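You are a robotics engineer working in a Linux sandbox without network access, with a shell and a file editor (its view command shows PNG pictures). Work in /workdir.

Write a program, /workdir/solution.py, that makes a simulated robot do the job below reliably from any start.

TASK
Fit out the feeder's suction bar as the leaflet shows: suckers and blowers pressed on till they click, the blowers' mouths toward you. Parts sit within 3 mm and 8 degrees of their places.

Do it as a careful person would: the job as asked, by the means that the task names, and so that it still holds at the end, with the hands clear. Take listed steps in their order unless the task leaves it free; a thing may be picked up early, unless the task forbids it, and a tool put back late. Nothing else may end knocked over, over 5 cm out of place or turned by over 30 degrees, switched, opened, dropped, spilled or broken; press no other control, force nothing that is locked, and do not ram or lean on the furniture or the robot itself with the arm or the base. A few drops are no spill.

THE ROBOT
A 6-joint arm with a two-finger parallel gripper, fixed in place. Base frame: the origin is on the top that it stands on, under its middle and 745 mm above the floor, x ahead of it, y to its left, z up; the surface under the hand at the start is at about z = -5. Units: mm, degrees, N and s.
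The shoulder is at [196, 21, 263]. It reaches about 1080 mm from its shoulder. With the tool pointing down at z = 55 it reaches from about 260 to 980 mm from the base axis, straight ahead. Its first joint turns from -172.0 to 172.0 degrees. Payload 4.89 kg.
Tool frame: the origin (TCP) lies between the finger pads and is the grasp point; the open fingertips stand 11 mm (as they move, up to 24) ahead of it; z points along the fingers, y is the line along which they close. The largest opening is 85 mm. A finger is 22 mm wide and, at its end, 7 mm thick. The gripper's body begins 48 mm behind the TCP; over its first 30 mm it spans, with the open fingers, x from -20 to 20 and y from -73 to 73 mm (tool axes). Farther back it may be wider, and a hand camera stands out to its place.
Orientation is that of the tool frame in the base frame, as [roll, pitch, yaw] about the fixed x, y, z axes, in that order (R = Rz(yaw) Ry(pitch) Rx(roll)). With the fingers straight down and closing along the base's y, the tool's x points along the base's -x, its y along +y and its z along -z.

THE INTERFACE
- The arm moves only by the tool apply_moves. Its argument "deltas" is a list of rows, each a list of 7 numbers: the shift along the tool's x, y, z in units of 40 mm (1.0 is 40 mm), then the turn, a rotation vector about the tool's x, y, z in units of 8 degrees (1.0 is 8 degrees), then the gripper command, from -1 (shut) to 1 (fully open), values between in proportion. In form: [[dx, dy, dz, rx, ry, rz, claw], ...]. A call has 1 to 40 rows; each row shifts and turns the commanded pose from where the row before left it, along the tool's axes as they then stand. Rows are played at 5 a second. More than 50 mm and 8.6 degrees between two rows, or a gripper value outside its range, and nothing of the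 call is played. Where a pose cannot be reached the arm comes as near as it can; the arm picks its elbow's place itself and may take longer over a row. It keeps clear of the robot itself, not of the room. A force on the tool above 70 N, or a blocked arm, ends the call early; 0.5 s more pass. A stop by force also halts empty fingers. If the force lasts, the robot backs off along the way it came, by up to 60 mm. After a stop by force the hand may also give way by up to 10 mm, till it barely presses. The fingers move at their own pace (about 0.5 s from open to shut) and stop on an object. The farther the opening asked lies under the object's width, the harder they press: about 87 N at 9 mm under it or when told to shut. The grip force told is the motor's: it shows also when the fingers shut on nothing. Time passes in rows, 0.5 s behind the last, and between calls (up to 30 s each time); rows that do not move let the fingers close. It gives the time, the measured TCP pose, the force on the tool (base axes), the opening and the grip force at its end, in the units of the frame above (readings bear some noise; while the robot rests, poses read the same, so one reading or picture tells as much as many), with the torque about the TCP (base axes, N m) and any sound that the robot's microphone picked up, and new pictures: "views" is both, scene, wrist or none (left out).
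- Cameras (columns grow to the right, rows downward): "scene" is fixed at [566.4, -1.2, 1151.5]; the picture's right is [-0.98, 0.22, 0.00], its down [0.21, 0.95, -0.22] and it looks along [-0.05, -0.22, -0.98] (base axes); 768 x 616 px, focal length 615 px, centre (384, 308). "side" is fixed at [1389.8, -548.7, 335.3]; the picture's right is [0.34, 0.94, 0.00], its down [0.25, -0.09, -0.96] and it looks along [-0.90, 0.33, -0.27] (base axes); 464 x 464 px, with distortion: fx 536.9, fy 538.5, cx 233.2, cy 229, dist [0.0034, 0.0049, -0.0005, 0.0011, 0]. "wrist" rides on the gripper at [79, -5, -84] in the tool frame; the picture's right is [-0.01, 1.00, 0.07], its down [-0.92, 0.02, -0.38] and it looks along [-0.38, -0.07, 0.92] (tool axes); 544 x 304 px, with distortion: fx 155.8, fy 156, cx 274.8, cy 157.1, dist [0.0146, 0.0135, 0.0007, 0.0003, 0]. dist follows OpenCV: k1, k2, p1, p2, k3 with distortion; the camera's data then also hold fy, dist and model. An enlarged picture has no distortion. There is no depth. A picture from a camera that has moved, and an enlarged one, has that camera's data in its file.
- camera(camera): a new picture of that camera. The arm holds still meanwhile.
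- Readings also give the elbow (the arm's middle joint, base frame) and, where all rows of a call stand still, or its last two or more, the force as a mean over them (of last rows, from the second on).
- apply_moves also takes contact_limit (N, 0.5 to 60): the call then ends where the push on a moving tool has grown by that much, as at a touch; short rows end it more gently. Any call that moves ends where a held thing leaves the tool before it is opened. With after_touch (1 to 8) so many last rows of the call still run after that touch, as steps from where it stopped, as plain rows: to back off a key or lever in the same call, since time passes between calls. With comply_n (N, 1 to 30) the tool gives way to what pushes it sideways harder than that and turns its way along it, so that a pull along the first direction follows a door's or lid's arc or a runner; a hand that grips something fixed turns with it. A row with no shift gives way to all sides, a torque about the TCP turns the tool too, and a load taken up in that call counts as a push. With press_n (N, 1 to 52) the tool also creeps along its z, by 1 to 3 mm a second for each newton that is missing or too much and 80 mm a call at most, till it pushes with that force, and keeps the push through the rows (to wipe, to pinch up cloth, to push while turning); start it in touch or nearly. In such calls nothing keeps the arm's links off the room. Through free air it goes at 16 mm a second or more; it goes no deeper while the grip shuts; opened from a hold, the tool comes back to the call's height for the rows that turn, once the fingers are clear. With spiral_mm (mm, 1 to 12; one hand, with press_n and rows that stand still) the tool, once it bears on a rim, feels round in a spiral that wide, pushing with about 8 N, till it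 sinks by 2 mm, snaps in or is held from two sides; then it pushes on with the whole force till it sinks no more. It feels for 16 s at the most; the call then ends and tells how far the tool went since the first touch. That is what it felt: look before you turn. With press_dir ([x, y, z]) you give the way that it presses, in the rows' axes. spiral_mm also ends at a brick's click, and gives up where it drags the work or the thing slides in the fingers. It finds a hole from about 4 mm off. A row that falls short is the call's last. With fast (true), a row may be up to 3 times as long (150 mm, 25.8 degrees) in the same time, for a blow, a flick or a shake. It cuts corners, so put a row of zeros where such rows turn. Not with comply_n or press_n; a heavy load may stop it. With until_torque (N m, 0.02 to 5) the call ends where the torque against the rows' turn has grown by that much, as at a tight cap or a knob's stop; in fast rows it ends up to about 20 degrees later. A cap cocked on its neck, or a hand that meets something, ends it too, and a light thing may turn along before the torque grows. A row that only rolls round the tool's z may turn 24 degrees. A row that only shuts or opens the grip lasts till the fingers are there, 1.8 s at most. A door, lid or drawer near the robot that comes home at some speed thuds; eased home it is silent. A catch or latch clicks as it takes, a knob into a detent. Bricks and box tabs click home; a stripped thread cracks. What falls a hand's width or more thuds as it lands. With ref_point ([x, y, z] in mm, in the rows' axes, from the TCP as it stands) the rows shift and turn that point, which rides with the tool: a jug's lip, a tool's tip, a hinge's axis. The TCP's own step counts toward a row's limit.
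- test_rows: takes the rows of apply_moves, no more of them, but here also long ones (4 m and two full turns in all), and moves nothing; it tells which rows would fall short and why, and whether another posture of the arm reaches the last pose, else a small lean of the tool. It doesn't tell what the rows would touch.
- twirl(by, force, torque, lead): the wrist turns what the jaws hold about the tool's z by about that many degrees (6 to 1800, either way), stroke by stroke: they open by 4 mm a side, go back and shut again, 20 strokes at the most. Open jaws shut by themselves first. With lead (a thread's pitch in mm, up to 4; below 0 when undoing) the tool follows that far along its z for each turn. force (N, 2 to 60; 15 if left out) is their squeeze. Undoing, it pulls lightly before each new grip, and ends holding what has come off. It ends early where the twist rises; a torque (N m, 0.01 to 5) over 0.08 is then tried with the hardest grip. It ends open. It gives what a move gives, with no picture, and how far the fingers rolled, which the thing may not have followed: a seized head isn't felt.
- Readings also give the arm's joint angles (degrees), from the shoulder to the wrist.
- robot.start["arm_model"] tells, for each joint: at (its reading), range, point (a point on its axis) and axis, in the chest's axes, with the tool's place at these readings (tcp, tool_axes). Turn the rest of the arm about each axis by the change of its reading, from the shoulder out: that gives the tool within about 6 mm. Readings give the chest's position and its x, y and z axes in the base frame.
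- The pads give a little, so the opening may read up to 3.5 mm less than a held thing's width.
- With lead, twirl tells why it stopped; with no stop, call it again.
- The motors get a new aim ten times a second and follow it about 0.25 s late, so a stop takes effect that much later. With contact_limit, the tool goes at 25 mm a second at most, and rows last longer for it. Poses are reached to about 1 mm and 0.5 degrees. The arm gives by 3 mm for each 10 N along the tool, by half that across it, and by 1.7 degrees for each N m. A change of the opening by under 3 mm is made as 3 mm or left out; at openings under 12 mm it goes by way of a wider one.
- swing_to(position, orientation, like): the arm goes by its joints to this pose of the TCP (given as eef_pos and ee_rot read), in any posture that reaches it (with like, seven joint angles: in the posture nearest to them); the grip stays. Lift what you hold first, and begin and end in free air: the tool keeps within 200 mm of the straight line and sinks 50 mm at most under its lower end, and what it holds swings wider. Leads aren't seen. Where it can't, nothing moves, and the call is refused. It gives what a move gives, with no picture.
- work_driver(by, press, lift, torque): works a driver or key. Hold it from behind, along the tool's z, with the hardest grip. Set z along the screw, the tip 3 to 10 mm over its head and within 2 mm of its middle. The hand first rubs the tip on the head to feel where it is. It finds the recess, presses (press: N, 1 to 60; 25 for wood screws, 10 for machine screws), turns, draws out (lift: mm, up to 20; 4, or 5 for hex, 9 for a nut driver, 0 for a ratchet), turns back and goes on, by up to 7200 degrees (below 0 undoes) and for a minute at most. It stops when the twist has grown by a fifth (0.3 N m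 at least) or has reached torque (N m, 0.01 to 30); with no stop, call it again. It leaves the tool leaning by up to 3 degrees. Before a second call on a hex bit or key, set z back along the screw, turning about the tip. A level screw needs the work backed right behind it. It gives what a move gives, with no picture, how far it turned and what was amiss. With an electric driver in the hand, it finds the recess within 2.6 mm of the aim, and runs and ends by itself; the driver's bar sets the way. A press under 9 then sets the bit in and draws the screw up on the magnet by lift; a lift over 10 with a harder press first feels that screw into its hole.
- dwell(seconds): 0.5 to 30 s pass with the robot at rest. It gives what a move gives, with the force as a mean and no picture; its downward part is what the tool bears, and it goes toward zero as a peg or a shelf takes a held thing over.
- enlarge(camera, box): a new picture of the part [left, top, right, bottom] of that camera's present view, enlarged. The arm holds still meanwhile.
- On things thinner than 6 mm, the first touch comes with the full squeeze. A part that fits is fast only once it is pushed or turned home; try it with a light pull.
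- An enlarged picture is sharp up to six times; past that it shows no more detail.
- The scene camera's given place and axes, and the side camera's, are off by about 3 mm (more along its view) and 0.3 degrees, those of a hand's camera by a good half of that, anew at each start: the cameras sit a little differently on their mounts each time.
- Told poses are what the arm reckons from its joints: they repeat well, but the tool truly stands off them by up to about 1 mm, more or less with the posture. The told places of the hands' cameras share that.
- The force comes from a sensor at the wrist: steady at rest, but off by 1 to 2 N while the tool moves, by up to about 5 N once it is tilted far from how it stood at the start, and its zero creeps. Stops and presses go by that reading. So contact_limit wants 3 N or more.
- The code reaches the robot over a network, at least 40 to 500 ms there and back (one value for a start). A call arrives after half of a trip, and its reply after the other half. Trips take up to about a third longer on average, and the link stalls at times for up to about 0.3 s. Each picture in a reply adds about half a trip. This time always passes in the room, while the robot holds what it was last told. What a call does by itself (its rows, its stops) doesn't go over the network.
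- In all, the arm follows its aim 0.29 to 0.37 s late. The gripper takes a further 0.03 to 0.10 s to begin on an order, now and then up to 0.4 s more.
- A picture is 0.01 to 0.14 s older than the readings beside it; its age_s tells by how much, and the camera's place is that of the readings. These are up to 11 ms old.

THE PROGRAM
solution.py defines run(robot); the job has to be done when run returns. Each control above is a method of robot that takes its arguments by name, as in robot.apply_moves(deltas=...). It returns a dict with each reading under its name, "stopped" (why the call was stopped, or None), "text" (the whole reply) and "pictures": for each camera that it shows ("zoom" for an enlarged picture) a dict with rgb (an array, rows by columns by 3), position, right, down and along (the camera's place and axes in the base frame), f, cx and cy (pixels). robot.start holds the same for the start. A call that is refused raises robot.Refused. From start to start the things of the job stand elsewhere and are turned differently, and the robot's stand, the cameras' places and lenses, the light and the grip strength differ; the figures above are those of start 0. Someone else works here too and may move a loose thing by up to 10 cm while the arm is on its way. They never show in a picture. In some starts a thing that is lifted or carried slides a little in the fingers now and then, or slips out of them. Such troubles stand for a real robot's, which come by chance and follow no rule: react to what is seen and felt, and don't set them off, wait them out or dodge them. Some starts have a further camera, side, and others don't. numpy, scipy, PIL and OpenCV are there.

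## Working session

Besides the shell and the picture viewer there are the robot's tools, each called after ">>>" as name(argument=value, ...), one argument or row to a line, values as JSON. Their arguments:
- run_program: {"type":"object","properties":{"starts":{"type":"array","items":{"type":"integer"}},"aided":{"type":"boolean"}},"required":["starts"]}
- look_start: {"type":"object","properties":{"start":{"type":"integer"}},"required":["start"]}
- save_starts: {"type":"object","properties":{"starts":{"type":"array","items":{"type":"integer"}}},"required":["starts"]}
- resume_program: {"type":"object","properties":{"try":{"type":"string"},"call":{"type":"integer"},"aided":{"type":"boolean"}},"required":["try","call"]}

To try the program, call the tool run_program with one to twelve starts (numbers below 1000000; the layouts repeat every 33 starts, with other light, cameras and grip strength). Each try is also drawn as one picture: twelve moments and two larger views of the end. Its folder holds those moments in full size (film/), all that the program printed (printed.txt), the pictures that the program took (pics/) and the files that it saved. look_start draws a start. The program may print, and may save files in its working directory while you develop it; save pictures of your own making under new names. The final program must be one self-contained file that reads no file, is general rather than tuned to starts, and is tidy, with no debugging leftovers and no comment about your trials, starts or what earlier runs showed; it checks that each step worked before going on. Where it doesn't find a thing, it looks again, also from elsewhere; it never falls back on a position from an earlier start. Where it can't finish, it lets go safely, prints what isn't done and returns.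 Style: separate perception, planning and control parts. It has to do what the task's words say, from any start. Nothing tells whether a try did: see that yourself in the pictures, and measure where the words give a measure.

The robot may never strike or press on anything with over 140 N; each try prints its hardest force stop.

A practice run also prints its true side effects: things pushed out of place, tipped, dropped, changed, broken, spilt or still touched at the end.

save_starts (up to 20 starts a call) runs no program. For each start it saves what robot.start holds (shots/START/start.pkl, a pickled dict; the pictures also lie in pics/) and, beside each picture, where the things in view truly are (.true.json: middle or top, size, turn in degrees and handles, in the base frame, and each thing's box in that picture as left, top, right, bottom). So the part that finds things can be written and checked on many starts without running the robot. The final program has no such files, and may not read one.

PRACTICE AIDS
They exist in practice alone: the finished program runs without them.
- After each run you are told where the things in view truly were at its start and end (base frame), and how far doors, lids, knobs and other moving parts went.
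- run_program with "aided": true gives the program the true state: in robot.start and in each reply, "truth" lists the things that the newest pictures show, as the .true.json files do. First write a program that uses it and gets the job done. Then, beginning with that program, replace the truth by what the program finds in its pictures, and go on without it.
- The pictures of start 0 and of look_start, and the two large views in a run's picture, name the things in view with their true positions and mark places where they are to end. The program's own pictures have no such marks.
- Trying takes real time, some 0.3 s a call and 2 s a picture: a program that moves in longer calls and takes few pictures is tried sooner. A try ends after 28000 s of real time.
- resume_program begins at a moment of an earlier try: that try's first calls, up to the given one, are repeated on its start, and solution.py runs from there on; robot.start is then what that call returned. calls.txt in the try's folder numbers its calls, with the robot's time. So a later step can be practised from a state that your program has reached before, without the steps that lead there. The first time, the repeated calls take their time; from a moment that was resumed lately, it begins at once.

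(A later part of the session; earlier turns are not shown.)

```bash
cd /workdir && cat src/42_scout.py src/26_parts.py
```

```text
class Scout:
    """Takes the cameras to where they see, and enters what they find in the world."""
    SURE_FROM_AFAR, SURE_FROM_NEAR, SURE_IN_HAND = 0.36, 0.23, 0.2     # the least merits of fits

    def __init__(self, arm, cameras):
        self.arm, self.cameras, self.world = arm, cameras, arm.world
        self.false_leads = []    # parts that a closer look did not bear out

    def survey(self):
        """Find the bar, the parts and whatever else stands on the bench."""
        arm, world = self.arm, self.world
        arm.asked_opening = TRAVEL_OPENING
        arm.nudge(Z * max(LOOKOUT_LEVEL - arm.position[2], 0), 30)
        world.bar = self._find_bar()
        views = {"scene": [], "wrist": []}
        for _ in self._tour([None] + lookouts(world, world.bar.pose, TRAVEL_OPENING)):
            for camera, taken in views.items():
                taken.append(self.cameras.look(camera))
        self.cameras.bench_tints = {camera: bench_tint(taken, world.bar) for camera, taken in views.items()}
        self._draw_map(views)
        self._measure_bar()
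        self._align_scene_camera(views["scene"])
        self.take_stock(LEAFLET_ORDER)
        self._draw_map(views)

    def _tour(self, poses):
        """Go to each of some poses that can be reached; None stands for the present one."""
        for pose in poses:
            try:
                if pose is not None:
                    self.arm.travel(pose, TRAVEL_OPENING)
            except Setback:
                log('   tour: skipped a pose', pose[:3, 3], self.arm.position)  #DEV
                continue
            yield pose

    def _draw_map(self, views):
        world = self.world
        world.height_map = HeightMap(views["scene"] + views["wrist"], world.bar, world.loose, world.kinematics.root)

    def _find_bar(self):
        scene = self.cameras.look("scene")
        middle = scene.on_level(scene.centre, ROUGH_BENCH_LEVEL)
        for _ in self._tour([None] + lookouts(self.world, shift(middle) @ turn(Z * azimuth(middle)), TRAVEL_OPENING)):
            views = {camera: self.cameras.look(camera) for camera in ("scene", "wrist")}
            for camera, view in views.items():
                rough = spot_bar(view, middle)
                bar, support = outline_bar(self.cameras.zoom(camera, rough.centre, 200), rough)
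                log('bar', camera, bar.centre, 'scale %.3f support %.2f' % (bar.scale, support))  #DEV
                if support > 0.5:
                    return face_leaflet(views.values(), bar)
        raise Setback("the suction bar was not found")

    def _measure_bar(self):
        """Look at the bar from both sides and feel its height. That also calibrates the wrist camera."""
        world, bar = self.world, self.world.bar
        poses = [viewpoint(world, apply(bar.pose, (x, 0, 115)), azimuth(bar.pose[:3, 0]) + yaw, TRAVEL_OPENING)
                 for x, yaw in ((-80, 90), (80, 90), (80, -90), (-80, -90))]
        views = [self.cameras.zoom("wrist", bar.centre, 105) for _ in self._tour(p for p in poses if p is not None)]
        if len(views) < 2:
            raise Setback("the wrist camera cannot get near the bar")
        centre = np.median([outline_bar(view, bar)[0].centre for view in views], 0)
        world.bar, _, support = measure_bar(views, bar.moved(centre - bar.centre), level_is_known=False)
        log('bar seen', len(views), world.bar.centre, 'scale %.3f support %.2f' % (world.bar.scale, support))  #DEV
        if support < 0.4:
            raise Setback("the suction bar does not look as expected")
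        bar = world.bar.moved(Z * (self._feel_bar_level() - world.bar.centre[2]))
        world.bar, offset, _ = measure_bar(views, bar, level_is_known=True)
        self.cameras.offsets["wrist"] += offset
        log('bar felt', world.bar.centre, 'yaw %.1f scale %.3f support %.2f' % (azimuth(world.bar.pose[:3, 0]), world.bar.scale, _), offset)  #DEV

    def _feel_bar_level(self):
        arm = self.arm
        stroke = plan_press(self.world, self.world.bar.centre + Z * 12, 0, arm.pose)
        if stroke is None:
            raise Setback("the bar is out of reach")
        arm.travel(shift(Z * 35) @ stroke.poses[0], 0)
        touched = (arm.line(stroke.poses[0], 5, contact_limit=LIGHT_TOUCH)
                   and not arm.nudge(Z * -25, 1.5, contact_limit=LIGHT_TOUCH))
        level = fingertip_edge(arm.pose)[2]
        arm.nudge(Z * 60)
        if not touched:
            raise Setback("the bar was not felt where it was seen")
        return level

    def _align_scene_camera(self, views):
        """Shift the scene camera so that it sees the bar where the wrist camera does."""
        bar = self.world.bar
        seen, support = max((outline_bar(view, bar) for view in views), key=lambda fit: fit[1])
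        log('scene offset', bar.centre - seen.centre, 'support %.2f' % support)  #DEV
        if support > 0.4:
            self.cameras.offsets["scene"] += (bar.centre - seen.centre) @ views[0].axes
            for view in views:
                view.eye += bar.centre - seen.centre

    def take_stock(self, kinds):
        """Look for the missing parts of some kinds: from here, from several places high up, then from close by."""
        world, leads = self.world, []
        kinds = sorted(kinds, key=lambda kind: kind.colour == "steel")     # the least telling colour last
        for _ in self._tour([None] + lookouts(world, world.bar.pose, TRAVEL_OPENING)):
            for camera in ("scene", "wrist"):
                overview = Overview(self.cameras.look(camera), world.bar)
                for kind in filter(world.missing, kinds):
                    leads += [(self._follow_lead(camera, kind, spot, self.SURE_FROM_AFAR), kind, spot)
                              for spot in overview.sightings(kind, world.parts()) if world.missing(kind)]
                if not any(map(world.missing, kinds)):
                    return
        for kind in kinds:
            for spot in likeliest_spots([(merit, spot) for merit, other, spot in leads if other is kind]):
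                poses = close_viewpoints(world, spot, TRAVEL_OPENING, self.arm.pose) if world.is_vacant(spot) else ()
                for _ in self._tour(pose for pose in poses if world.missing(kind)):
                    self._follow_lead("wrist", kind, spot, self.SURE_FROM_NEAR)

    def _follow_lead(self, camera, kind, spot, least_merit):
        """Enter the part at a spot if it shows clearly enough. Returns how clearly it does."""
        world = self.world
        refuted = sum(other.kind is kind and other.distance(spot) < 15 for other in self.false_leads)
        part, merit = find_resting(self.cameras.zoom(camera, spot, 48), kind, spot, world.bar, world.parts())
        log('   lead', camera, kind.colour, spot[:2].round(), 'merit %.2f' % merit, err(part))  #DEV
        if merit > least_merit + 0.08 * refuted and world.is_vacant(part.middle):
            world.loose.append(part)
        return merit

    def forget(self, part):
        self.world.loose.remove(part)
        self.false_leads.append(part)

    def _views_of(self, point, radius, from_here=True):
        """Close views of a point: first from where the hand is, then from two other sides."""
        others = close_viewpoints(self.world, point, TRAVEL_OPENING, self.arm.pose)
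        for _ in self._tour(itertools.chain([None] * from_here, others)):
            yield self.cameras.zoom("wrist", point, radius)

    def look_again(self, part):
        """A loose part as the wrist camera shows it now. Its close neighbours are brought up to date too."""
        world = self.world
        for view in self._views_of(part.middle, 48):
            neighbours = [other for other in world.loose if other is not part and other.distance(part.middle) < 45]
            for old in neighbours + [part]:
                new, merit = find_resting(view, old.kind, old.middle, world.bar, world.parts(old))
                if merit > self.SURE_FROM_NEAR:
                    world.loose[world.loose.index(old)] = new
            if merit > self.SURE_FROM_NEAR:
                log('   hover', new.middle, 'moved', new.middle - part.middle, 'merit %.2f' % merit, err(new))  #DEV
                return new
        self.forget(part)
        raise Setback("it is not where it was seen")

    def look_at_load(self, seat=None):
        """Measure how the load sits in the hand. Returns how far a seat appears from its known place."""
        arm, world = self.arm, self.world
        expected = arm.load.part.at(arm.pose @ arm.load.part.pose)
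        view = self.cameras.zoom("wrist", expected.middle - Z * (20 if seat else 0), 55)
        part, merit = find_held(view, expected, arm.pose, arm.opening)
        log('   load', err(part))  #DEV
        if merit < self.SURE_IN_HAND:
            raise Setback("it does not show in the hand")
        arm.load = Load(part.at(inverse(arm.pose) @ part.pose), arm.load.width)
        return bar_offset(view, world.bar, seat, world.parts() + [part]) if seat else np.zeros(3)

    def inspect(self, kind, seat, from_here=True):
        """The part of some kind on a seat, or None."""
        world = self.world
        supposed = world.seated.setdefault((kind, seat), Part(kind, world.bar.home(kind, seat), world.bar.scale))
        for view in self._views_of(supposed.middle, 40, from_here):
            part, merit = find_seated(view, kind, seat, world.bar, world.parts(supposed))
            if merit > self.SURE_FROM_NEAR:
                world.seated[kind, seat] = part
                return part
        del world.seated[kind, seat]
        return None


USUAL_COLOUR_SHARE = {"steel": 0.16, "brass": 0.12, "black": 0.75, "blue": 0.7, "red": 0.65}


def ramp(values, low, high):
    return np.clip((values - low) / (high - low), 0, 1)


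def colour_evidence(view, bench_colour):
    """For each part colour, how much each pixel looks like it, judged against the bench's colour."""
    rgb = cv2.GaussianBlur(view.rgb.astype(np.float32), (0, 0), 0.6)
    red, green, blue = np.moveaxis(np.log((rgb + 8) / np.float32(bench_colour + 8)), 2, 0)
    evidence = {"red": ramp(red - green, 0.6, 1.0), "blue": ramp(blue - red, 0.4, 0.8)}
    glaring_yellow = ramp(rgb[..., :2].min(2), 235, 248) * ramp(rgb[..., 1] - rgb[..., 2], 35, 60)
    evidence["brass"] = (np.maximum(ramp(green - blue, 0.1, 0.45) * ramp(red - blue, 0.35, 0.7), glaring_yellow)
                         * (1 - cv2.dilate(evidence["red"], disc(3))))
    neutral = 1 - cv2.dilate(np.max(list(evidence.values()), 0), disc(2))
    evidence["black"] = neutral * ramp(-(red + green + blue) / 3, 0.35, 0.65)
    evidence["steel"] = neutral * ramp(view.slope, 0.03, 0.15)
    return evidence


class Overview:
    """A whole picture laid flat on the bench, in which spots of the parts' colours are sought."""
    CELL, REACH = 2.0, 760.0

    def __init__(self, view, bar):
        self.view, self.bar = view, bar
        run = np.arange(-self.REACH, self.REACH, self.CELL)
        self.spots = np.dstack([*np.meshgrid(run, run), np.zeros((len(run), len(run)))])
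        self.spots += (*bar.centre[:2], bar.bench_level + 14)
        self.pixels = view.project(self.spots)
        weight = np.float32(bare_bench(view, bar))
        local_colour = ((cv2.blur(view.rgb * weight[..., None], (61, 61)) + 0.01 * view.bench_colour)
                        / (cv2.blur(weight, (61, 61))[..., None] + 0.01))
        self.evidence = colour_evidence(view, local_colour)
        in_picture = np.all((self.pixels > 0) & (self.pixels < view.size - 1), -1)
        self.on_bench = in_picture & (cv2.blur(sample(weight, self.pixels), (45, 45)) > 0.1)

    def sightings(self, kind, known, most=4):
        """Places that may hold a part of this kind besides the known ones, the likeliest first."""
        shapes = [box.corners(2) for box in self.bar.boxes] + [part.points for part in known]
        unexplained = 1 - cv2.dilate(np.uint8(silhouette(self.view, shapes)), disc(2))
        evidence = sample(np.float32(self.evidence[kind.colour] * unexplained), self.pixels)
        radius = np.hypot(*np.mgrid[-25:26, -25:26]) * self.CELL
        middle, ring = radius < kind.spread, (radius > 1.4 * kind.spread + 8) & (radius < 1.4 * kind.spread + 18)
        response = cv2.filter2D(evidence, -1, middle / middle.sum() - 1.5 * ring / ring.sum()) * self.on_bench
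        peaks = (response > 0.1) & (response == cv2.dilate(response, np.ones((21, 21))))
        spots = self.spots[peaks][np.argsort(-response[peaks])]
        return spots[self.view.shows(spots)][:most] if len(spots) else spots


def likeliest_spots(leads, most=4):
    """The distinct spots of some (merit, spot), those that came up most often and most clearly first."""
    groups = []
    for merit, spot in leads:
        group = next((group for group in groups if np.linalg.norm(group[1] - spot) < 20), None)
        if group:
            group[0] += merit + 0.1
        else:
            groups.append([merit, spot])
    return [spot for _, spot in sorted(groups, key=lambda group: -group[0])[:most]]


def shown_contour(part, view, others):
    contour = part.contour_from(view.eye)
    return contour[view.shows(apply(part.frame, contour[:, :3]), others)]


def has_colour(view, part, others):
    """Whether the picture's colours fit a part. Metal mirrors its surroundings, so less is asked of it."""
    points = apply(part.frame, shown_contour(part, view, others)[:, :3])
    if len(points) < 12:
        return False
    pixels = view.project(points + 0.2 * (part.middle - points))
    shares = {colour: sample(image, pixels).mean() for colour, image in view.colours.items()}
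    foreign = max(shares[colour] for colour in ("red", "blue", "brass") if colour != part.kind.colour)
    return foreign < 0.3 and shares[part.kind.colour] >= {"steel": 0, "brass": 0.03}.get(part.kind.colour, 0.2)


def isolation(view, part, others):
    """From 1 if a part's colour ends at its outline, with bench all round, to 0 if it is a piece of something else."""
    covered = np.uint8(silhouette(view, [apply(part.frame, piece) for piece in convex_pieces(part.kind)]))
    outside, inside = (cv2.distanceTransform(mask, cv2.DIST_L2, 3) / view.pixels_per_mm(part.middle)
                       for mask in (1 - covered, covered))

    def shown(mask, level):
        pixels = np.argwhere(mask)[::5]
        return tuple(pixels[view.shows(view.on_level(pixels[:, ::-1], level), others)].T)

    ring, body = shown((outside > 2) & (outside < 5), part.points[:, 2].min()), shown(inside > 0.8, part.middle[2])
    if min(len(ring[0]), len(body[0])) < 10:
        return 0.0
    colour = view.colours[part.kind.colour]
    contrast = (colour[body].mean() - colour[ring].mean()) / USUAL_COLOUR_SHARE[part.kind.colour]
    return ramp(view.bench_likeness[ring].mean(), 0.55, 0.95) * ramp(contrast, 0.55, 1.0)


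def fit_part(view, part, others, slides, turns, distort=np.eye(4)):
    """Fit a part to a view. It may slide and turn about its middle by some vectors, whose lengths
    tell how much is likely. Returns the part and the share of its contour that lies on edges."""
    freedom = np.array([[*way, 0, 0, 0] for way in slides] + [[0, 0, 0, *axis] for axis in turns], float)
    unscale = np.diag([1 / part.scale] * 3 + [1])

    def moved(values):
        step = values @ freedom
        return part.turned(step[3:]).moved(step[:3])

    def contour_in(frame, _):
        return shown_contour(part.at(np.linalg.solve(distort, frame) @ unscale), view, others)

    values, support = fit_contours([view], contour_in, lambda values, _: distort @ moved(values).frame,
                                   np.ones(len(freedom)), (2.5, 1.5, 1.0, 0.6))
    part = moved(values)
    share_shown = len(shown_contour(part, view, others)) / len(part.contour_from(view.eye))
    return part, support * min(share_shown / 0.6, 1)


def best_guesses(view, guesses, others, shifts, count, distort=np.eye(4)):
    """The guesses at a part that agree best with a view, each moved by the best of some shifts."""
    trials = []
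    for guess in guesses:
        contour = shown_contour(guess, view, others)
        if len(contour) >= 30:
            offset, score = best_shift(view, distort @ guess.frame, contour, shifts, 0.9)
            trials.append((score, guess.moved(offset)))
    return [guess for _, guess in sorted(trials, key=lambda trial: -trial[0])[:count]]


def best_fit(view, fits, others):
    """The best of some (part, merit). It has no merit unless the part's colour is there too."""
    part, merit = max(fits, key=lambda fit: fit[1], default=(None, 0.0))
    note_fit(view, part, merit, others)  #DEV
    return part, merit if merit > 0 and has_colour(view, part, others) else 0.0


def find_resting(view, kind, spot, bar, others):
    """The part of this kind that rests on the bench near a spot, in whichever way, and how sure that is."""
    foot, fits = np.array([*spot[:2], bar.bench_level]), []
    others = [other for other in others + bar.boxes if other.distance(spot) < 70]
    teetering = [resting_pose(kind, turn(Y * kind.lying_tilt / 2))] * kind.soft
    for rest in resting_poses(kind) + teetering:
        is_round = abs(rest[2, 2]) > 0.99 and not kind.has_mouth
        guesses = [Part.resting(kind, rest, foot, yaw, bar.scale) for yaw in range(0, 360, 360 if is_round else 12)]
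        guesses = [guess.moved((foot - guess.middle) * (1, 1, 0)) for guess in guesses]
        for guess in best_guesses(view, guesses, others, lattice((X, 14, 1.5), (Y, 14, 1.5)), 3):
            turns = (10 * Z,) + (6 * unit(np.cross(Z, guess.axis)),) * (kind.soft and not is_round)
            part, support = fit_part(view, guess, others, (3 * X, 3 * Y), turns)
            is_usual = abs(part.tilt - 90 * kind.has_mouth) < 1
            fits.append((part, support * isolation(view, part, others) * (1 if is_usual else 0.9)))
    return best_fit(view, fits, others)


def find_held(view, expected, hand, opening):
    """The part between the pads. It is where it is expected, unless it shows to have slid down or tipped."""
    closing = hand[:3, 1]
    aside = unit(np.cross(expected.middle - view.eye, closing))
    squash = min((opening + 0.5) / expected.width, 1.0) if expected.kind.soft else 1.0
    distort = hand @ np.diag([1, squash, 1, 1]) @ inverse(hand)
    spin = (6 * expected.axis,) * expected.kind.has_mouth
    kept = fit_part(view, expected, [], (0.4 * aside, closing), spin, distort)
    guesses = [expected.turned(closing * angle) for angle in range(-40, 41, 8)]
    guesses = best_guesses(view, guesses, [], lattice((Z, 12, 1)), 3, distort)
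    slid = max((fit_part(view, guess, [], (5 * Z, closing), (10 * closing, *spin), distort)
                for guess in [kept[0]] + guesses), key=lambda fit: fit[1])
    for _n, _f in (('kept', kept), ('slid', slid)): log('      held', _n, (_f[0].middle - expected.middle) @ hand[:3, :3], 'ang %.1f sup %.2f' % (angle_between(_f[0].axis, expected.axis), _f[1]), 'squash %.2f' % squash)  #DEV
    stayed = abs((kept[0].middle - expected.middle) @ aside) < 1.0 and kept[1] > 0.75 * slid[1]
    return best_fit(view, [kept] if stayed else [kept, slid], [])


def find_seated(view, kind, seat, bar, others):
    """The part of this kind that is on a seat, home or not."""
    home = Part(kind, bar.home(kind, seat), bar.scale)
    guesses = [home.turned(Z * angle) for angle in range(0, 360, 8 if kind.has_mouth else 360)]
    guesses = best_guesses(view, guesses, [], np.arange(0, kind.travel)[:, None] * Z, 2)
    turns = (X, Y) + (10 * Z,) * kind.has_mouth
    return best_fit(view, [fit_part(view, guess, others, (0.3 * X, 0.3 * Y, 4 * Z), turns) for guess in guesses], others)
```

```bash
cd /workdir && cat src/20_view.py src/22_findbar.py; sed -n 195,222p src/12_bar.py; cat dev/common.py tools/cases.py tools/regress.py
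```

```text
# ======================================================================================
# Perception
# ======================================================================================


class View:
    """One picture with its camera; offset corrects the camera's place, in its own axes."""

    def __init__(self, picture, offset=(0.0, 0.0, 0.0), blockers=(), bench_tint=None):
        self.rgb = np.asarray(picture["rgb"])
        self.size = np.array(self.rgb.shape[1::-1])
        self.axes = np.column_stack([picture["right"], picture["down"], picture["along"]])
        self.eye = np.asarray(picture["position"], float) + self.axes @ offset
        self.focal = np.array([picture["f"], picture.get("fy", picture["f"])], float)
        self.centre = np.array([picture["cx"], picture["cy"]]) - 0.5
        self.dist = picture.get("dist")
        self.blockers, self.bench_tint = list(blockers), bench_tint
        self._blurred = {}

    def project(self, points):
        local = (np.asarray(points, float) - self.eye) @ self.axes
        flat = np.clip(local[..., :2] / np.maximum(local[..., 2:], 1e-3), -50, 50)
        if self.dist is not None:
            k1, k2, p1, p2, k3 = self.dist
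            x, y = flat[..., 0], flat[..., 1]
            r2 = np.minimum(x * x + y * y, 1.3 * np.sum((self.size / 2 / self.focal) ** 2))
            gain = 1 + r2 * (k1 + r2 * (k2 + r2 * k3))
            flat = np.stack([x * gain + 2 * p1 * x * y + p2 * (r2 + 2 * x * x),
                             y * gain + 2 * p2 * x * y + p1 * (r2 + 2 * y * y)], -1)
        return flat * self.focal + self.centre

    def on_level(self, pixels, z):
        """Where the rays through these pixels meet the level plane at height z."""
        flat = (np.asarray(pixels, float) - self.centre) / self.focal
        if self.dist is not None:
            flat = cv2.undistortPoints(flat.reshape(-1, 1, 2), np.eye(3),
                                       np.asarray(self.dist, float)).reshape(flat.shape)
        rays = flat @ self.axes[:, :2].T + self.axes[:, 2]
        return self.eye + rays * (z - self.eye[2]) / np.minimum(rays[..., 2:], -1e-3)

    def pixels_per_mm(self, point):
        return self.focal[0] / max((point - self.eye) @ self.axes[:, 2], 1.0)

    def shows(self, points, others=()):
        """Whether points lie in the picture, hidden neither by the robot nor by some other things."""
        pixels = self.project(points)
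        shown = np.all((pixels > 2) & (pixels < self.size - 3), -1)
        for thing in (*self.blockers, *others):
            shown &= ~thing.hides(self.eye, points)
        return shown

    def trace(self, pose, contour):
        """Pixels and unit normals of a contour that stands at a pose, and how long each piece appears."""
        pixels = self.project(apply(pose, contour[:, :3]))
        along = self.project(apply(pose, contour[:, :3] + 0.1 * contour[:, 3:])) - pixels
        return pixels, unit(np.c_[-along[:, 1], along[:, 0]]), np.linalg.norm(along, axis=1)

    @cached_property
    def tone(self):
        """Logarithmic colours, in which an edge's contrast does not depend on the light."""
        return cv2.GaussianBlur(np.log(self.rgb.astype(np.float32) + 40), (0, 0), 0.8)

    @cached_property
    def tint(self):
        """Logarithmic colours less their brightness, which are much the same in light and shade."""
        colour = np.log(cv2.GaussianBlur(self.rgb.astype(np.float32), (0, 0), 1.5) + 5)
        return colour - colour.mean(2, keepdims=True)

    @cached_property
    def bench_likeness(self):
        """How much each pixel has the bench's tint, which may differ a little from picture to picture."""
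        some = self.tint[::4, ::4].reshape(-1, 3)
        alike = some[np.linalg.norm(some - self.bench_tint, axis=1) < 0.09]
        here = np.median(alike, 0) if len(alike) > 0.2 * len(some) else self.bench_tint
        return 1 - ramp(np.linalg.norm(self.tint - np.float32(here), axis=2), 0.05, 0.10)

    @cached_property
    def bench_colour(self):
        return np.average(self.rgb.reshape(-1, 3), 0, self.bench_likeness.ravel() + 1e-3)

    @cached_property
    def colours(self):
        return colour_evidence(self, self.bench_colour)

    @cached_property
    def slope(self):
        xx, _, yy = gradient_tensor(self.tone)
        return np.sqrt(xx + yy)

    @cached_property
    def detail(self):
        """The tone without its gentle changes, such as shadows and sheen."""
        return self.tone - cv2.GaussianBlur(self.tone, (0, 0), 4)

    @cached_property
    def gradients(self):
        return gradient_tensor(self.detail)

    @cached_property
    def grain(self):
        """Typical gradient where there is no edge."""
        xx, _, yy = self.gradients
        return max(float(np.sqrt(np.median(xx + yy))), 0.003)

    @cached_property
    def edge_field(self):
        """Edge direction as cosine and sine of twice its angle, fading to zero on plain ground."""
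        xx, xy, yy = self.gradients
        return np.dstack([xx - yy, 2 * xy]) * (self.clearness / (xx + yy + 1e-9))[..., None]

    @cached_property
    def sharp_slope(self):
        xx, _, yy = self.gradients
        return np.minimum(np.sqrt(xx + yy), self.slope)

    @cached_property
    def clearness(self):
        return self.sharp_slope ** 2 / (self.sharp_slope ** 2 + (3 * self.grain) ** 2)

    def blurred_edges(self, pixels):
        pixels = max(round(pixels, 1), 0.5)
        if pixels not in self._blurred:
            self._blurred[pixels] = cv2.GaussianBlur(self.edge_field, (0, 0), pixels)
        return self._blurred[pixels]


def gradient_tensor(image):
    gx, gy = (cv2.Scharr(image, cv2.CV_32F, *order, scale=1 / 32) for order in ((1, 0), (0, 1)))
    return (gx * gx).sum(2), (gx * gy).sum(2), (gy * gy).sum(2)


def doubled(normals):
    """Cosine and sine of twice the angle of some unit vectors."""
    return np.c_[normals[:, 0] ** 2 - normals[:, 1] ** 2, 2 * normals[:, 0] * normals[:, 1]]


def sample(image, pixels):
    """Bilinear values of an image at an array of pixels."""
    flat = np.asarray(pixels, np.float32).reshape(-1, 2)
    rows = np.pad(flat, ((0, -len(flat) % 1024), (0, 0))).reshape(-1, 1024, 2)
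    values = cv2.remap(image, rows, None, cv2.INTER_LINEAR, borderMode=cv2.BORDER_REPLICATE)
    return values.reshape(-1, *image.shape[2:])[:len(flat)].reshape(pixels.shape[:-1] + image.shape[2:])


def best_shift(view, pose, contour, shifts, blur):
    """The shift of a pose that lays its contour best on edges of the same direction, and its score."""
    _, normals, shares = view.trace(pose, contour)
    wanted = doubled(normals) * (shares / shares.sum())[:, None]
    field = view.blurred_edges(blur * view.pixels_per_mm(pose[:3, 3]))
    pixels = view.project(apply(pose, contour[:, :3]) + shifts[:, None])
    scores = (sample(field, pixels) * wanted).sum((1, 2))
    return shifts[scores.argmax()], scores.max()


def lattice(*axes):
    """All sums of steps along some directions, each given as (direction, reach, step)."""
    runs = [np.arange(-(reach // step), reach // step + 1)[:, None] * step * direction
            for direction, reach, step in axes]
    return np.array([sum(steps) for steps in itertools.product(*runs)])


def find_edges(view, pixels, normals, reach):
    """Distance along each normal to the likeliest edge, and a weight for that edge's clearness."""
    count = int(np.ceil(reach)) + 2
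    offsets = np.arange(-count, count + 1)
    across = pixels[:, None] + offsets[:, None] * normals[:, None]
    tones, field = sample(view.tone, across), sample(view.edge_field, across[:, 2:-2])
    slope = np.linalg.norm(tones[:, 2:] - tones[:, :-2], axis=2) / 2
    before, middle, after = slope[:, :-2], slope[:, 1:-1], slope[:, 2:]
    clear = np.linalg.norm(field, axis=2) * ramp((unit(field) * doubled(normals)[:, None]).sum(2), 0.4, 0.8)
    merit = clear * np.sqrt(middle) * np.exp(-(offsets[2:-2] / reach) ** 2)
    merit *= (middle >= before) & (middle > after)
    pick = np.arange(len(pixels)), merit.argmax(1)
    bend = np.maximum(2 * middle[pick] - before[pick] - after[pick], 1e-9)
    found = offsets[2:-2][pick[1]] + np.clip((after[pick] - before[pick]) / (2 * bend), -0.5, 0.5)
    return found, clear[pick] * (merit[pick] > 0)


def robust_step(misses, weights, parameters, spreads, usual_miss):
    """One Gauss-Newton step that plays down large misses and draws the parameters toward zero."""
    now, pull = misses(parameters), 0.3
    slopes = np.column_stack([(misses(parameters + 0.01 * step) - now) / 0.01 for step in np.diag(spreads)])
    change = np.zeros(len(spreads))
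    for _ in range(8):
        trusted = slopes.T * weights ** 2 / (1 + ((now + slopes @ change) / usual_miss) ** 2)
        change = -np.linalg.solve(trusted @ slopes + pull * np.eye(len(spreads)),
                                  trusted @ now + pull * parameters / spreads)
    return parameters + change * spreads


def share_found(found, normals, lengths):
    """The share of a contour that was found, less if its edges of some one direction were not."""
    facing = 1.01 + doubled(unit(normals)) @ circle((0, 0, 0), 1, 8)[:, :2].T
    least = min(np.average(found, weights=lengths * column) for column in facing.T)
    return (np.average(found, weights=lengths) + least) / 2


def fit_contours(views, contour_in, pose_in, spreads, reaches):
    """Fit parameters so that contours lie on the edges in some views.

    pose_in(parameters, view) places the model, contour_in(pose, view) gives what is visible of it.
    The parameters start at zero and are expected within their spreads. Edges are sought within
    each of the reaches in turn. Returns the parameters and the share of contour found on an edge.
    """
    spreads = np.asarray(spreads, float)
    parameters, support = np.zeros(len(spreads)), 0.0
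    for reach in reaches:
        matches = []
        for view in views:
            pose = pose_in(parameters, view)
            contour = contour_in(pose, view)
            if len(contour) >= 12:
                density = view.pixels_per_mm(apply(pose, contour[:, :3].mean(0)))
                pixels, normals, lengths = view.trace(pose, contour)
                found, weights = find_edges(view, pixels, normals, max(reach * density, 2.0))
                matches.append((view, contour[:, :3], pixels + found[:, None] * normals,
                                normals / density, weights, lengths))
        if not matches:
            return parameters, 0.0

        def misses(values):
            return np.concatenate([((view.project(apply(pose_in(values, view), points)) - goals) * across).sum(1)
                                   for view, points, goals, across, *_ in matches])

        normals, weights, lengths = (np.concatenate([match[k] for match in matches]) for k in (3, 4, 5))
        parameters = robust_step(misses, weights, parameters, spreads, max(reach / 4, 0.3 / density))
        support = share_found(weights * (np.abs(misses(parameters)) < max(0.35, 0.8 / density)), normals, lengths)
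    return parameters, support


def spot_bar(view, around):
    """The likeliest bright strip of the bar's size near a point, as a rough bar."""
    cell, reach = 3.0, 150
    run = np.arange(-reach, reach + 1) * cell
    grid = np.dstack([*np.meshgrid(run, run), np.zeros((len(run), len(run)))])
    brightness = view.tone.min(2)
    best = (-np.inf, None)
    for yaw in range(0, 180, 3):
        frame = shift((*around[:2], ROUGH_BENCH_LEVEL + BAR_HEIGHT * USUAL_SCALE)) @ turn(Z * yaw)
        flat = sample(brightness, view.project(apply(frame, grid)))
        strips, spots = cv2.blur(flat, (19, 3)), cv2.blur(flat, (3, 7))

        def at(image, x, y):
            return np.roll(image, (-round(y / cell), -round(x / cell)), (0, 1))

        sides = [np.minimum(at(strips, x, 10), at(strips, x, -10)) - np.maximum(at(strips, x, 27), at(strips, x, -27))
                 for x in (-114, -57, 0, 57, 114)]
        ends = [at(spots, 136 * end, 0) - at(spots, 157 * end, 0) for end in (1, -1)]
        contrast = np.mean(np.minimum(sides + ends, 0.5), 0)[50:-50, 50:-50]
        if contrast.max() > best[0]:
            place = grid[50:-50, 50:-50].reshape(-1, 3)[cv2.blur(contrast, (3, 3)).argmax()]
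            best = (contrast.max(), Bar(frame @ shift(place), USUAL_SCALE))
    return best[1]


def shown_bar_contour(frame, view, others=()):
    return Bar.contour()[view.shows(apply(frame, Bar.contour()[:, :3]), others)]


def outline_bar(view, bar):
    """Lay a rough bar on its edges in one view, at the height that it is taken to have."""
    shifts = lattice((X, 14, 2), (Y, 14, 2))
    trials = []
    for yaw, scale in itertools.product((-3, -1.5, 0, 1.5, 3), (0.92, 0.95, 0.98, 1.01, 1.04)):
        trial = Bar(bar.pose @ turn(Z * yaw), scale)
        offset, score = best_shift(view, trial.frame, Bar.contour(), shifts, 1.5)
        trials.append((score, Bar(shift(offset) @ trial.pose, scale)))
    bar = max(trials, key=lambda trial: trial[0])[1]

    def moved(values):
        return Bar(bar.pose @ shift((*values[:2], 0)) @ turn(Z * values[2]), bar.scale + values[3])

    values, support = fit_contours([view], shown_bar_contour, lambda values, _: moved(values).frame,
                                   (5, 5, 2, 0.03), (3, 1.5))
    return moved(values), support


def measure_bar(views, bar, level_is_known):
    """The bar's pose and size, the wrist camera's offset and the support, from several wrist views."""
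    def moved(values):
        return Bar(shift(values[:3]) @ bar.pose @ turn(Z * values[3]), bar.scale + values[4])

    values, support = fit_contours(views, shown_bar_contour,
                                   lambda values, view: shift(-view.axes @ values[5:]) @ moved(values).frame,
                                   (10, 10, 0.001 if level_is_known else 10, 2, 0.03, 2, 2, 2), (9, 5, 2.5, 1.2))
    return moved(values), values[5:], support


def bar_offset(view, bar, seat, others):
    """How far the bar appears from its measured place, judged by its edges near a seat."""
    def contour_in(frame, _):
        contour = shown_bar_contour(frame, view, others)
        return contour[np.abs(contour[:, 0] - seat.x) < 60]

    values, support = fit_contours([view], contour_in, lambda values, _: shift((*values, 0)) @ bar.frame,
                                   (1, 1), (3, 1.5, 0.8))
    return np.array([*values, 0.0]) * (support > 0.25)


        self.kind, self.pose, self.scale = kind, pose, scale
        self.frame = scaled(pose, scale)
        self.axis = pose[:3, 2]
        self.grip_point = apply(self.frame, Z * kind.grip[0])
        self.middle = apply(self.frame, Z * kind.height / 2)
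        self.top = apply(self.frame, Z * kind.height)
        self.width = 2 * kind.grip[1] * scale

    @classmethod
    def resting(cls, kind, rest, spot, yaw, scale):
        return cls(kind, scaled(scaled(shift(spot) @ turn(Z * yaw), scale) @ rest, 1 / scale), scale)

    def at(self, pose):
        return Part(self.kind, pose, self.scale)

    def moved(self, way):
        return self.at(shift(way) @ self.pose)

    def turned(self, rotation_vector):
        """Turned about its middle."""
        return self.at(shift(self.middle) @ turn(rotation_vector) @ shift(-self.middle) @ self.pose)

    @property
    def tilt(self):
        return angle_between(self.axis, Z)

    @cached_property
    def points(self):
import pickle, time, os
np.set_printoptions(precision=1,suppress=True,linewidth=190)
NOW=[0.0]; TRUTH=[]; _LOG=[]; _N=[0]; _CASES=[]
def log(*a):
    with open('log.txt','a') as f: print('%5.0f'%NOW[0],*a,file=f)
_print=print
def print(*a,**k):
    if 'file' not in k: log('PRINT',*a)
    _print(*a,**k)
def desc(pose,bar):
    return 'yaw %.0f lean %.0f'%(wrap(azimuth(pose[:3,1])+90-azimuth(bar.pose[:3,0])),np.degrees(np.arcsin(pose[2,0])))
def err(part):
    if not part: return ''
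    c=apply(part.frame,(8,0,10)) if part.kind.has_mouth else part.middle
    ts=[t for t in TRUTH if t['name']==part.kind.name]
    if not ts: return ''
    t=min(ts,key=lambda t:np.linalg.norm(c-t['centre']))
    return 'ERR %s tilt %.0f/%s'%(c-t['centre'],part.tilt,t['tilt'])+(' yaw %.0f/%s'%(azimuth(part.pose[:3,0]),t['yaw']) if part.kind.has_mouth else '')
def note_fit(view,part,support,others):
    _N[0]+=1
    im=np.ascontiguousarray(view.rgb[:,:,::-1]).copy()
    if part:
        for u,v in np.round(view.project(apply(part.frame,shown_contour(part,view,others)[:,:3]))).astype(int): im[v,u]=(0,255,0)
    cv2.putText(im,'%d %.2f'%(_N[0],support),(5,20),0,0.7,(0,255,255),2)
    cv2.imwrite('fit%03d.jpg'%_N[0],im)
    log('      fit%03d'%_N[0],part and part.kind.colour,'sup %.2f'%support,part and (bool(has_colour(view,part,others)),round(part.tilt)))
def _record(f):
    def g(view,*a):
        def enc(x):
            if isinstance(x,Part): return ('part',x.kind.name,x.pose,x.scale)
            if isinstance(x,Bar): return ('bar',x.pose,x.scale)
            if isinstance(x,Kind): return ('kind',x.name)
            if isinstance(x,Seat): return ('seat',x.x)
            if isinstance(x,list): return [enc(y) for y in x]
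            return x
        v={k:getattr(view,k) for k in('size','axes','eye','focal','centre','dist','bench_tint')}; v['png']=cv2.imencode('.png',view.rgb)[1]
        v['boxes']=[(b.pose,b.half) for b in view.blockers if isinstance(b,Box)]; v['caps']=[(b.start,b.end,b.radius) for b in view.blockers if isinstance(b,Capsule)]
        with open('cases.pkl','ab') as h: pickle.dump((f.__name__,_N[0]+1,v,[enc(x) for x in a],list(TRUTH)),h)
        return f(view,*a)
    return g
find_resting,find_held,find_seated,bar_offset=map(_record,(find_resting,find_held,find_seated,bar_offset))
def patch(robot):
    p=robot.start.setdefault('pictures',{})
    if 'wrist' not in p or 'scene' not in p:
        for c in('scene','wrist'):
            r=robot.camera(camera=c); p[c]=r['pictures'][c]
        if 'eef_pos' not in robot.start:
            r=robot.dwell(seconds=0.5)
            robot.start.update({k:v for k,v in r.items() if k!='pictures'})
_D=[0]
def dump(arm,**more):
    w=arm.world; _D[0]+=1
    if _D[0]>3: return
    P=lambda p:(p.kind.name,p.pose,p.scale)
    hm=w.height_map and (w.height_map.origin,w.height_map.heights,w.height_map.field.astype(np.float16))
    pickle.dump(dict(start={k:arm.robot.start[k] for k in('arm_model','chest position')},cam=w.hand.camera_pose,bar=w.bar and (w.bar.pose,w.bar.scale),hm=hm,loose=[P(p) for p in w.loose],seated=[(s.x,P(p)) for (k,s),p in w.seated.items()],pose=arm.pose,joints=arm.joints,load=arm.load and (P(arm.load.part),arm.load.width),**more),open('dump%d.pkl'%_D[0],'wb'))
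def log(*a): pass
def note_fit(*a): pass
KINDS={k.name:k for k in LEAFLET_ORDER}
def cases(d):
    def dec(x):
        if isinstance(x,list): return [dec(y) for y in x]
        if isinstance(x,tuple):
            return {'part':lambda:Part(KINDS[x[1]],x[2],x[3]),'bar':lambda:Bar(x[1],x[2]),'kind':lambda:KINDS[x[1]],'seat':lambda:[s for s in SEATS if s.x==x[1]][0]}[x[0]]()
        return x
    out=[]
    with open(d+'/cases.pkl','rb') as f:
        while True:
            try: name,n,v,a,T=pickle.load(f)
            except EOFError: break
            view=View(dict(rgb=cv2.imdecode(v['png'],1),right=v['axes'][:,0],down=v['axes'][:,1],along=v['axes'][:,2],position=v['eye'],f=v['focal'][0],fy=v['focal'][1],cx=v['centre'][0]+.5,cy=v['centre'][1]+.5,dist=v['dist']),blockers=[Box(p,-h,h) for p,h in v['boxes']]+[Capsule(*c) for c in v.get('caps',[])],bench_tint=v.get('bench_tint'))
            out.append((name,n,view,[dec(x) for x in a],T))
    return out
def crop(view,part,r=22,size=400,contour=True):
    c=view.project(part.middle); h=r*view.pixels_per_mm(part.middle); up=size/2/h
    M=np.array([[up,0,size/2-c[0]*up],[0,up,size/2-c[1]*up]])
    im=cv2.warpAffine(view.rgb[:,:,::-1].copy(),M,(size,size),flags=cv2.INTER_CUBIC)
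    if contour:
        for p in view.project(apply(part.frame,shown_contour(part,view,[])[:,:3])):
            u,v=np.round(M@np.r_[p,1]).astype(int)
            if 0<=u<size-1 and 0<=v<size-1: im[v,u]=(255,0,255); im[v,u+1]=(255,0,255)
    return im
def undump(f):
    D=pickle.load(open(f,'rb')); P=lambda t:Part(KINDS[t[0]],t[1],t[2])
    w=World(Kinematics(D['start']),Hand(D['cam'])); w.bar=D['bar'] and Bar(*D['bar'])
    if D['hm']:
        w.height_map=HeightMap.__new__(HeightMap); w.height_map.origin,w.height_map.heights,w.height_map.field=D['hm'][0],D['hm'][1],D['hm'][2].astype(float)
    w.loose=[P(t) for t in D['loose']]; w.seated={(KINDS[t[0]],[s for s in SEATS if s.x==x][0]):P(t) for x,t in D['seated']}
    D['load']=D['load'] and Load(P(D['load'][0]),D['load'][1])
    return w,D
# usage: regress.py dirs... : accuracy of held / seated / hover fits against truth
exec(open('tools/ld.py').read()); exec(open('tools/cases.py').read())
S={}
for d in sys.argv[1:]:
  C=cases(d)
  while C:
    name,n,view,a,T=C.pop(0)
    if name=='find_resting':
        if view.size[0]!=544 or view.pixels_per_mm(a[1])<2.5 or np.linalg.norm(view.eye-a[1])>230: continue
    elif name not in('find_held','find_seated'): continue
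    if not T: continue
    p,m=globals()[name](view,*a)
    if p is None: continue
    c=apply(p.frame,(8,0,10)) if p.kind.has_mouth else p.middle
    ts=[t for t in T if t['name']==p.kind.name and np.linalg.norm(c-t['centre'])<15]
    if not ts: S.setdefault((name,'absent'),[]).append((m,0,0,d[5:],n)); continue
    e=c-ts[0]['centre']
    S.setdefault((name,p.kind.colour),[]).append((m,np.linalg.norm(e[:2]),abs(e[2]),d[5:],n))
for k in sorted(S):
    A=np.array([s[:3] for s in S[k]]); w=min(S[k]); b=max(S[k],key=lambda s:s[1]+s[2])
    print(k,len(A),'merit min %.2f med %.2f max %.2f'%(A[:,0].min(),np.median(A[:,0]),A[:,0].max()),'xy mean %.2f max %.1f z mean %.2f max %.1f'%(A[:,1].mean(),A[:,1].max(),A[:,2].mean(),A[:,2].max()),w[3:],b[3:])
```

```bash
cd /workdir && ls runs | tail -15; for s in 1 3 8; do echo == $s; grep -n -A60 'fetch red' runs/016_start$s/log.txt | grep -v 'fit0\|fit1' | head -48; done
```

```text
014_start35
014_start5
015_start12
015_start5
016_start1
016_start12
016_start3
016_start5
016_start7
016_start8
017_start1
018_start8
019_start1
020_start8
021_start3
== 1
184:  371 fetch red [330.7 -79.9  -0. ] tilt 90 yaw -91 lean 20 w 33
186-  391    hover [330.5 -79.1  -0. ] moved [-0.2  0.8  0. ] merit 0.48 ERR [-1.  -0.8 -0.1] tilt 90/90 yaw -40/139.0
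187-  401    grip 32.1 of 32.8, 24 N [-0.1  0.3  1. ]
188-  402 deliver BENCH yaw -19 lean 20 descent 45.0
190-  412    hover [ 539.8 -106.1   -0. ] moved [ 0.1  1.1 -0.9] merit 0.50 ERR [-0.9 -0.1 -0.1] tilt 90/90 yaw 30/-149.0
191:  412 fetch red [ 539.8 -106.1   -0. ] tilt 90 yaw 161 lean 58 w 33
193-  423    hover [ 539.9 -106.3   -0. ] moved [ 0.1 -0.3  0. ] merit 0.68 ERR [-0.9 -0.3 -0.1] tilt 90/90 yaw 31/-149.0
194-  433    grip 32.4 of 32.8, 25 N [0.5 0.3 1.8]
195-  434 deliver -75 yaw -7 lean -32 descent 38.9
196-  442       held kept [-0.  0. -0.] ang 0.0 sup 0.64 squash 1.00
197-  442       held slid [-0.   0.1 -0.1] ang 0.9 sup 0.65 squash 1.00
199-  442    load ERR [-0.4  0.2 -0.2] tilt 0/0 yaw -129/-40.0
200-  442    aim: bar [0.5 0.8 0. ] hand [-0.2  0.5  0.2] [1.1 0.  1.7]
201-  449    depth 5.5 side [-0.2  0.1] F [ 0.9 -0.1 -3.5] grip 32.4 25
202-  449    depth 5.5 side [-0.2  0.1] F [ 0.9 -0.1 -3.5] grip 32.4 25
204-  453    seated: height 8.1 angle -0.2 ERR [ 0.3 -0.1 -0.2] tilt 0/1 yaw -131/-42.0
205-  453 press yaw 15 lean -18
206-  483    pressed [-1.4  0.7 58.4] touch at 0.1, end -4.3 side [ 3.3 -0.1]
207-  483    felt height 2.9
209-  487    seated: height 3.5 angle 1.2 ERR [-0.2 -0.8 -0.9] tilt 0/0 yaw -132/-42.0
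210-  487 PRINT red blower: it is not yet fully pressed home
211-  487 press yaw -75 lean 18
212-  510    !! ['heard: snap'] 
213-  510    pressed [-2.6 -1.5 25.7] touch at 1.9, end -3.1 side [0.5 0.9]
214-  510    felt height -0.4
216-  514    seated: height 1.5 angle 0.5 ERR [-0.2 -1.3  1.2] tilt 0/0 yaw -132/-42.0
217:  514 fetch red [ 486.  -243.2   -0. ] tilt 90 yaw -97 lean 0 w 33
219-  524    hover [ 486.2 -241.2   -0. ] moved [ 0.2  2.  -0. ] merit 0.53 ERR [-0.3 -0.2 -0.1] tilt 90/90 yaw -47/133.0
220-  534    grip 32.1 of 32.8, 24 N [0.4 0.4 0.8]
221-  536 deliver BENCH yaw -49 lean 0 descent 45.0
223-  546    hover [552.2  66.9  -0. ] moved [ 0.4  0.1 -0.4] merit 0.59 ERR [ 0.1 -0.2 -0.1] tilt 90/90 yaw -0/-180.0
224:  546 fetch red [552.2  66.9  -0. ] tilt 90 yaw 131 lean 58 w 33
226-  556    hover [552.  67.  -0.] moved [-0.2  0.1  0. ] merit 0.72 ERR [-0.1 -0.2 -0.1] tilt 90/90 yaw -1/-180.0
227-  566    grip 32.4 of 32.8, 25 N [0.7 0.8 1.9]
228-  568 deliver 75 yaw 150 lean -32 descent 38.9
229-  572       held kept [-0.3 -0.2 -0.2] ang 0.0 sup 0.60 squash 1.00
230-  572       held slid [-0.2 -0.2 -0.4] ang 0.2 sup 0.64 squash 1.00
232-  572    load ERR [-1.2 -0.   0.9] tilt 0/0 yaw 27/116.0
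233-  572    aim: bar [-0.2 -0.5  0. ] hand [0.1 0.6 0.3] [ 0.8 -0.   1.2]
234-  580    depth 3.0 side [-0.4  0.3] F [-0.4 -0.6  2.5] grip 32.4 25
235-  580    spiral
236-  597    depth 4.4 side [-0.1  1.3] F [-0.7 -0.8  7.5] grip 32.4 25
240-  607 PRINT red blower: it does not show on its seat
242-  607    lead scene red [374. 161.] merit 0.23 ERR [ 4.3 -8.7  1.9] tilt 90/62 yaw -29/-27.0
244-  607    lead wrist red [374. 167.] merit 0.19 ERR [1.6 0.5 1.9] tilt 90/62 yaw -60/-27.0
246-  615    lead scene red [374. 161.] merit 0.18 ERR [-9.6 -1.2  1.9] tilt 90/62 yaw 152/-27.0
248-  621    lead wrist red [380. 165.] merit 0.17 ERR [ 8.1 -3.3  1.9] tilt 90/62 yaw -31/-27.0
250-  631    lead scene red [374. 161.] merit 0.19 ERR [ 4.3 -8.7  1.9] tilt 90/62 yaw -29/-27.0
== 3
213:  439 fetch red [758.8 108.9   5. ] tilt 90 yaw -174 lean -30 w 32
215-  443    hover [757.7 109.5   5. ] moved [-1.1  0.6  0. ] merit 0.54 ERR [ 0.5  0.4 -0.1] tilt 90/90 yaw 110/-69.0
216-  452    grip 31.6 of 32.2, 24 N [-0.3  0.5  1.9]
217-  454    !! [] stopped in row 3: the held thing left the tool; the commanded pose is now the measured one
218-  454 PRINT a red blower slipped out of the fingers
220-  454    lead scene red [687. 112.] merit 0.62 ERR [ 1.5  0.5 -0.1] tilt 90/90 yaw -171/10.0
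221:  454 fetch red [684.1 110.5   5. ] tilt 90 yaw -95 lean -37 w 32
223-  461    hover [683.  109.6   5. ] moved [-1.1 -1.   0. ] merit 0.70 ERR [ 0.5 -0.5 -0.1] tilt 90/90 yaw -170/10.0
224-  470    grip 31.6 of 32.2, 26 N [-0.8 -0.1 -0.4]
225-  471 deliver -75 yaw 120 lean 53 descent 38.7
226-  480       held kept [ 0.  -0.1  0. ] ang 0.0 sup 0.58 squash 1.00
227-  480       held slid [-0.  -0.1  0.1] ang 0.1 sup 0.63 squash 1.00
229-  480    load ERR [ 0.6 -0.5  0.3] tilt 0/0 yaw 51/141.0
230-  480    aim: bar [-0.2  0.3  0. ] hand [-0.  0. -0.] [-0.1 -0.   0.1]
231-  488    depth 9.1 side [-0.3 -0.3] F [-0.3  0.6 -1.1] grip 31.6 26
232-  488    depth 9.1 side [-0.3 -0.3] F [-0.3  0.6 -1.1] grip 31.6 26
234-  491    seated: height 5.0 angle 53.3 ERR [ 0.2 -0.1 -0.1] tilt 0/1 yaw 51/141.0
235-  491 twist 53 yaw 37 lean 0
236-  503    twisted, grip 15.6 [ 0.1 -0.4  0.6] None
238-  506    seated: height 3.5 angle -0.1 ERR [ 0.3  0.7 -1.6] tilt 0/1 yaw 104/-166.0
239-  506 press yaw 90 lean 0
240-  524    !! ['heard: snap'] 
241-  524    pressed [-0.4  0.8 14.1] touch at 1.1, end -3.2 side [0.3 0. ]
242-  524    felt height 0.8
244-  528    seated: height 0.4 angle 0.8 ERR [ 0.5 -0.3  0.3] tilt 0/0 yaw 103/-166.0
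245:  528 fetch red [311.3 177.    5. ] tilt 90 yaw 79 lean 10 w 32
247-  534    hover [311.3 175.4   5. ] moved [-0.1 -1.6  0. ] merit 0.50 ERR [-0.3 -0.6 -0.1] tilt 90/90 yaw -179/3.0
248-  543    grip 32.0 of 32.2, 25 N [ 0.  -0.7  0.5]
249-  545 deliver BENCH yaw 16 lean 10 descent 45.0
250-  546    !! [] stopped in row 3: the held thing left the tool; the commanded pose is now the measured one
251-  546 PRINT red blower: stopped in row 3: the held thing left the tool; the commanded pose is now the measured one
252-  546 PRINT a red blower slipped out of the fingers
254-  546    lead wrist red [373. 164.] merit 0.39 ERR [ 0.  -0.1 -0.1] tilt 90/90 yaw 34/33.0
255:  546 fetch red [371.8 162.3   5. ] tilt 90 yaw 110 lean 0 w 32
257-  553    hover [372.4 162.2   5. ] moved [ 0.6 -0.1  0. ] merit 0.38 ERR [ 0.6 -0.3 -0.1] tilt 90/90 yaw 33/33.0
258-  562    grip 31.6 of 32.2, 26 N [-0.1 -0.   0.9]
259-  564 deliver BENCH yaw 16 lean 0 descent 45.0
261-  573    hover [506.8 149.9   5. ] moved [ 0.3 -0.4 -0.4] merit 0.52 ERR [-0.2 -0.3 -0.1] tilt 90/90 yaw -60/-60.0
262:  573 fetch red [506.8 149.9   5. ] tilt 90 yaw 17 lean 58 w 32
264-  579    hover [506.5 149.7   5. ] moved [-0.2 -0.2  0. ] merit 0.47 ERR [-0.5 -0.4 -0.1] tilt 90/90 yaw -60/-60.0
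265-  588    grip 32.0 of 32.2, 26 N [-0.7  0.8  2.3]
266-  590 deliver 75 yaw -173 lean -32 descent 38.7
267-  596       held kept [ 0.3 -0.2  0.2] ang 0.0 sup 0.50 squash 1.00
268-  596       held slid [ 0.3 -0.2  0.4] ang 0.2 sup 0.54 squash 1.00
270-  596    load ERR [0.2 0.5 0.2] tilt 0/0 yaw 101/-166.0
271-  596    aim: bar [-0.2 -0.7  0. ] hand [-0.7 -0.6  0. ] [-1.6  0.  -2.5]
272-  598       held kept [-0.1  0.  -0. ] ang 0.0 sup 0.50 squash 1.00
273-  598       held slid [-0.1  0.  -0.1] ang 0.3 sup 0.51 squash 1.00
== 8
193:  474 fetch red [ 486.7 -499.9   -1. ] tilt 90 yaw 112 lean 58 w 32
195-  481    hover [ 487.  -498.8   -1. ] moved [0.3 1.1 0. ] merit 0.77 
196-  492    grip 31.7 of 32.1, 36 N [0.3 0.9 3.1]
197-  494 deliver -75 yaw -7 lean -32 descent 38.6
198-  500       held kept [0.  0.6 0. ] ang 0.0 sup 0.68 squash 1.00
199-  500       held slid [0.  0.6 0. ] ang 0.7 sup 0.71 squash 1.00
201-  500    load 
202-  500    aim: bar [-0.   0.1  0. ] hand [ 0.  -0.7 -0. ] [-0.3  0.  -0.4]
203-  508    depth 3.5 side [ 0.3 -1. ] F [ 0.3 -1.9  0.7] grip 31.2 33
204-  508    spiral
205-  525    depth 9.9 side [ 0.  -2.2] F [-0.4 -1.   6.6] grip 31.2 31
209-  536 PRINT red blower: it does not show on its seat
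210:  536 fetch red [ 550.3 -402.    -1. ] tilt 90 yaw 129 lean -10 w 32
212-  543    hover [ 550.1 -402.2   -1. ] moved [-0.3 -0.1 -0. ] merit 0.79 
213-  554    grip 31.7 of 32.1, 35 N [-0.4  0.4 -0.3]
214-  556 deliver BENCH yaw 7 lean -10 descent 45.0
216-  569    hover [ 286.9 -473.2   -1. ] moved [ 0.2  1.1 -2. ] merit 0.81 
217:  569 fetch red [ 286.9 -473.2   -1. ] tilt 90 yaw -173 lean 58 w 32
219-  578    hover [ 286.9 -472.7   -1. ] moved [-0.   0.6  0. ] merit 0.75 
220-  590    grip 31.7 of 32.1, 35 N [-1.  -0.2  0.9]
221-  591 deliver -75 yaw -7 lean -32 descent 38.6
222-  598       held kept [-0.2  0.6 -0.1] ang 0.0 sup 0.70 squash 1.00
223-  598       held slid [-0.2  0.7 -0.4] ang 0.2 sup 0.73 squash 1.00
225-  598    load 
226-  598    aim: bar [-0.2  0.2  0. ] hand [ 0.5 -1.5 -0.1] [-1.6  0.  -2.5]
227-  599       held kept [-0.1  0.4 -0.1] ang 0.0 sup 0.69 squash 1.00
228-  599       held slid [-0.3  0.4 -0.4] ang 0.2 sup 0.73 squash 1.00
230-  599    load 
231-  599    aim: bar [-0.   0.2  0. ] hand [ 0.2 -0.6  0. ] [-0.4 -0.  -0.7]
232-  607    depth 3.7 side [ 0. -0.] F [ 0.6 -1.2 -0.5] grip 31.2 33
233-  607    depth 3.7 side [ 0. -0.] F [ 0.6 -1.2 -0.5] grip 31.2 33
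237-  617 PRINT red blower: it does not show on its seat
239-  617    lead scene red [ 413. -312.] merit 0.58 
241-  617    lead scene red [ 287. -356.] merit 0.69 
242:  617 fetch red [ 280.9 -363.1    7.7] tilt 180 yaw 114 lean 40 w 16
244-  629    hover [ 281.2 -363.3    7.7] moved [ 0.3 -0.3 -0. ] merit 0.55 
245-  640    grip 15.2 of 15.6, 46 N [ 0.4 -0.7  0.6]
246-  642 deliver BENCH yaw 127 lean 40 descent 45.0
248-  651    hover [ 287.8 -474.7    7.7] moved [ 0.3  0.2 -0.6] merit 0.55 
249:  651 fetch red [ 287.8 -474.7    7.7] tilt 180 yaw 131 lean 40 w 16
251-  656    hover [ 287.7 -474.7    7.7] moved [-0. -0.  0.] merit 0.54 
252-  663    grip 15.2 of 15.6, 46 N [-0.2  0.1  0.7]
253-  665 deliver BENCH yaw 127 lean 40 descent 45.0
255-  673    hover [ 286.8 -474.1    7.7] moved [-0.4  0.1 -0.7] merit 0.57 
256:  673 fetch red [ 286.8 -474.1    7.7] tilt 180 yaw 127 lean 40 w 16
258-  679    hover [ 286.8 -474.     7.7] moved [0.1 0.1 0. ] merit 0.55 
259-  690    grip 15.2 of 15.6, 47 N [ 1.2  0.1 -0.6]
260-  692    !! [] stopped in row 3: the held thing left the tool; the commanded pose is now the measured one
```

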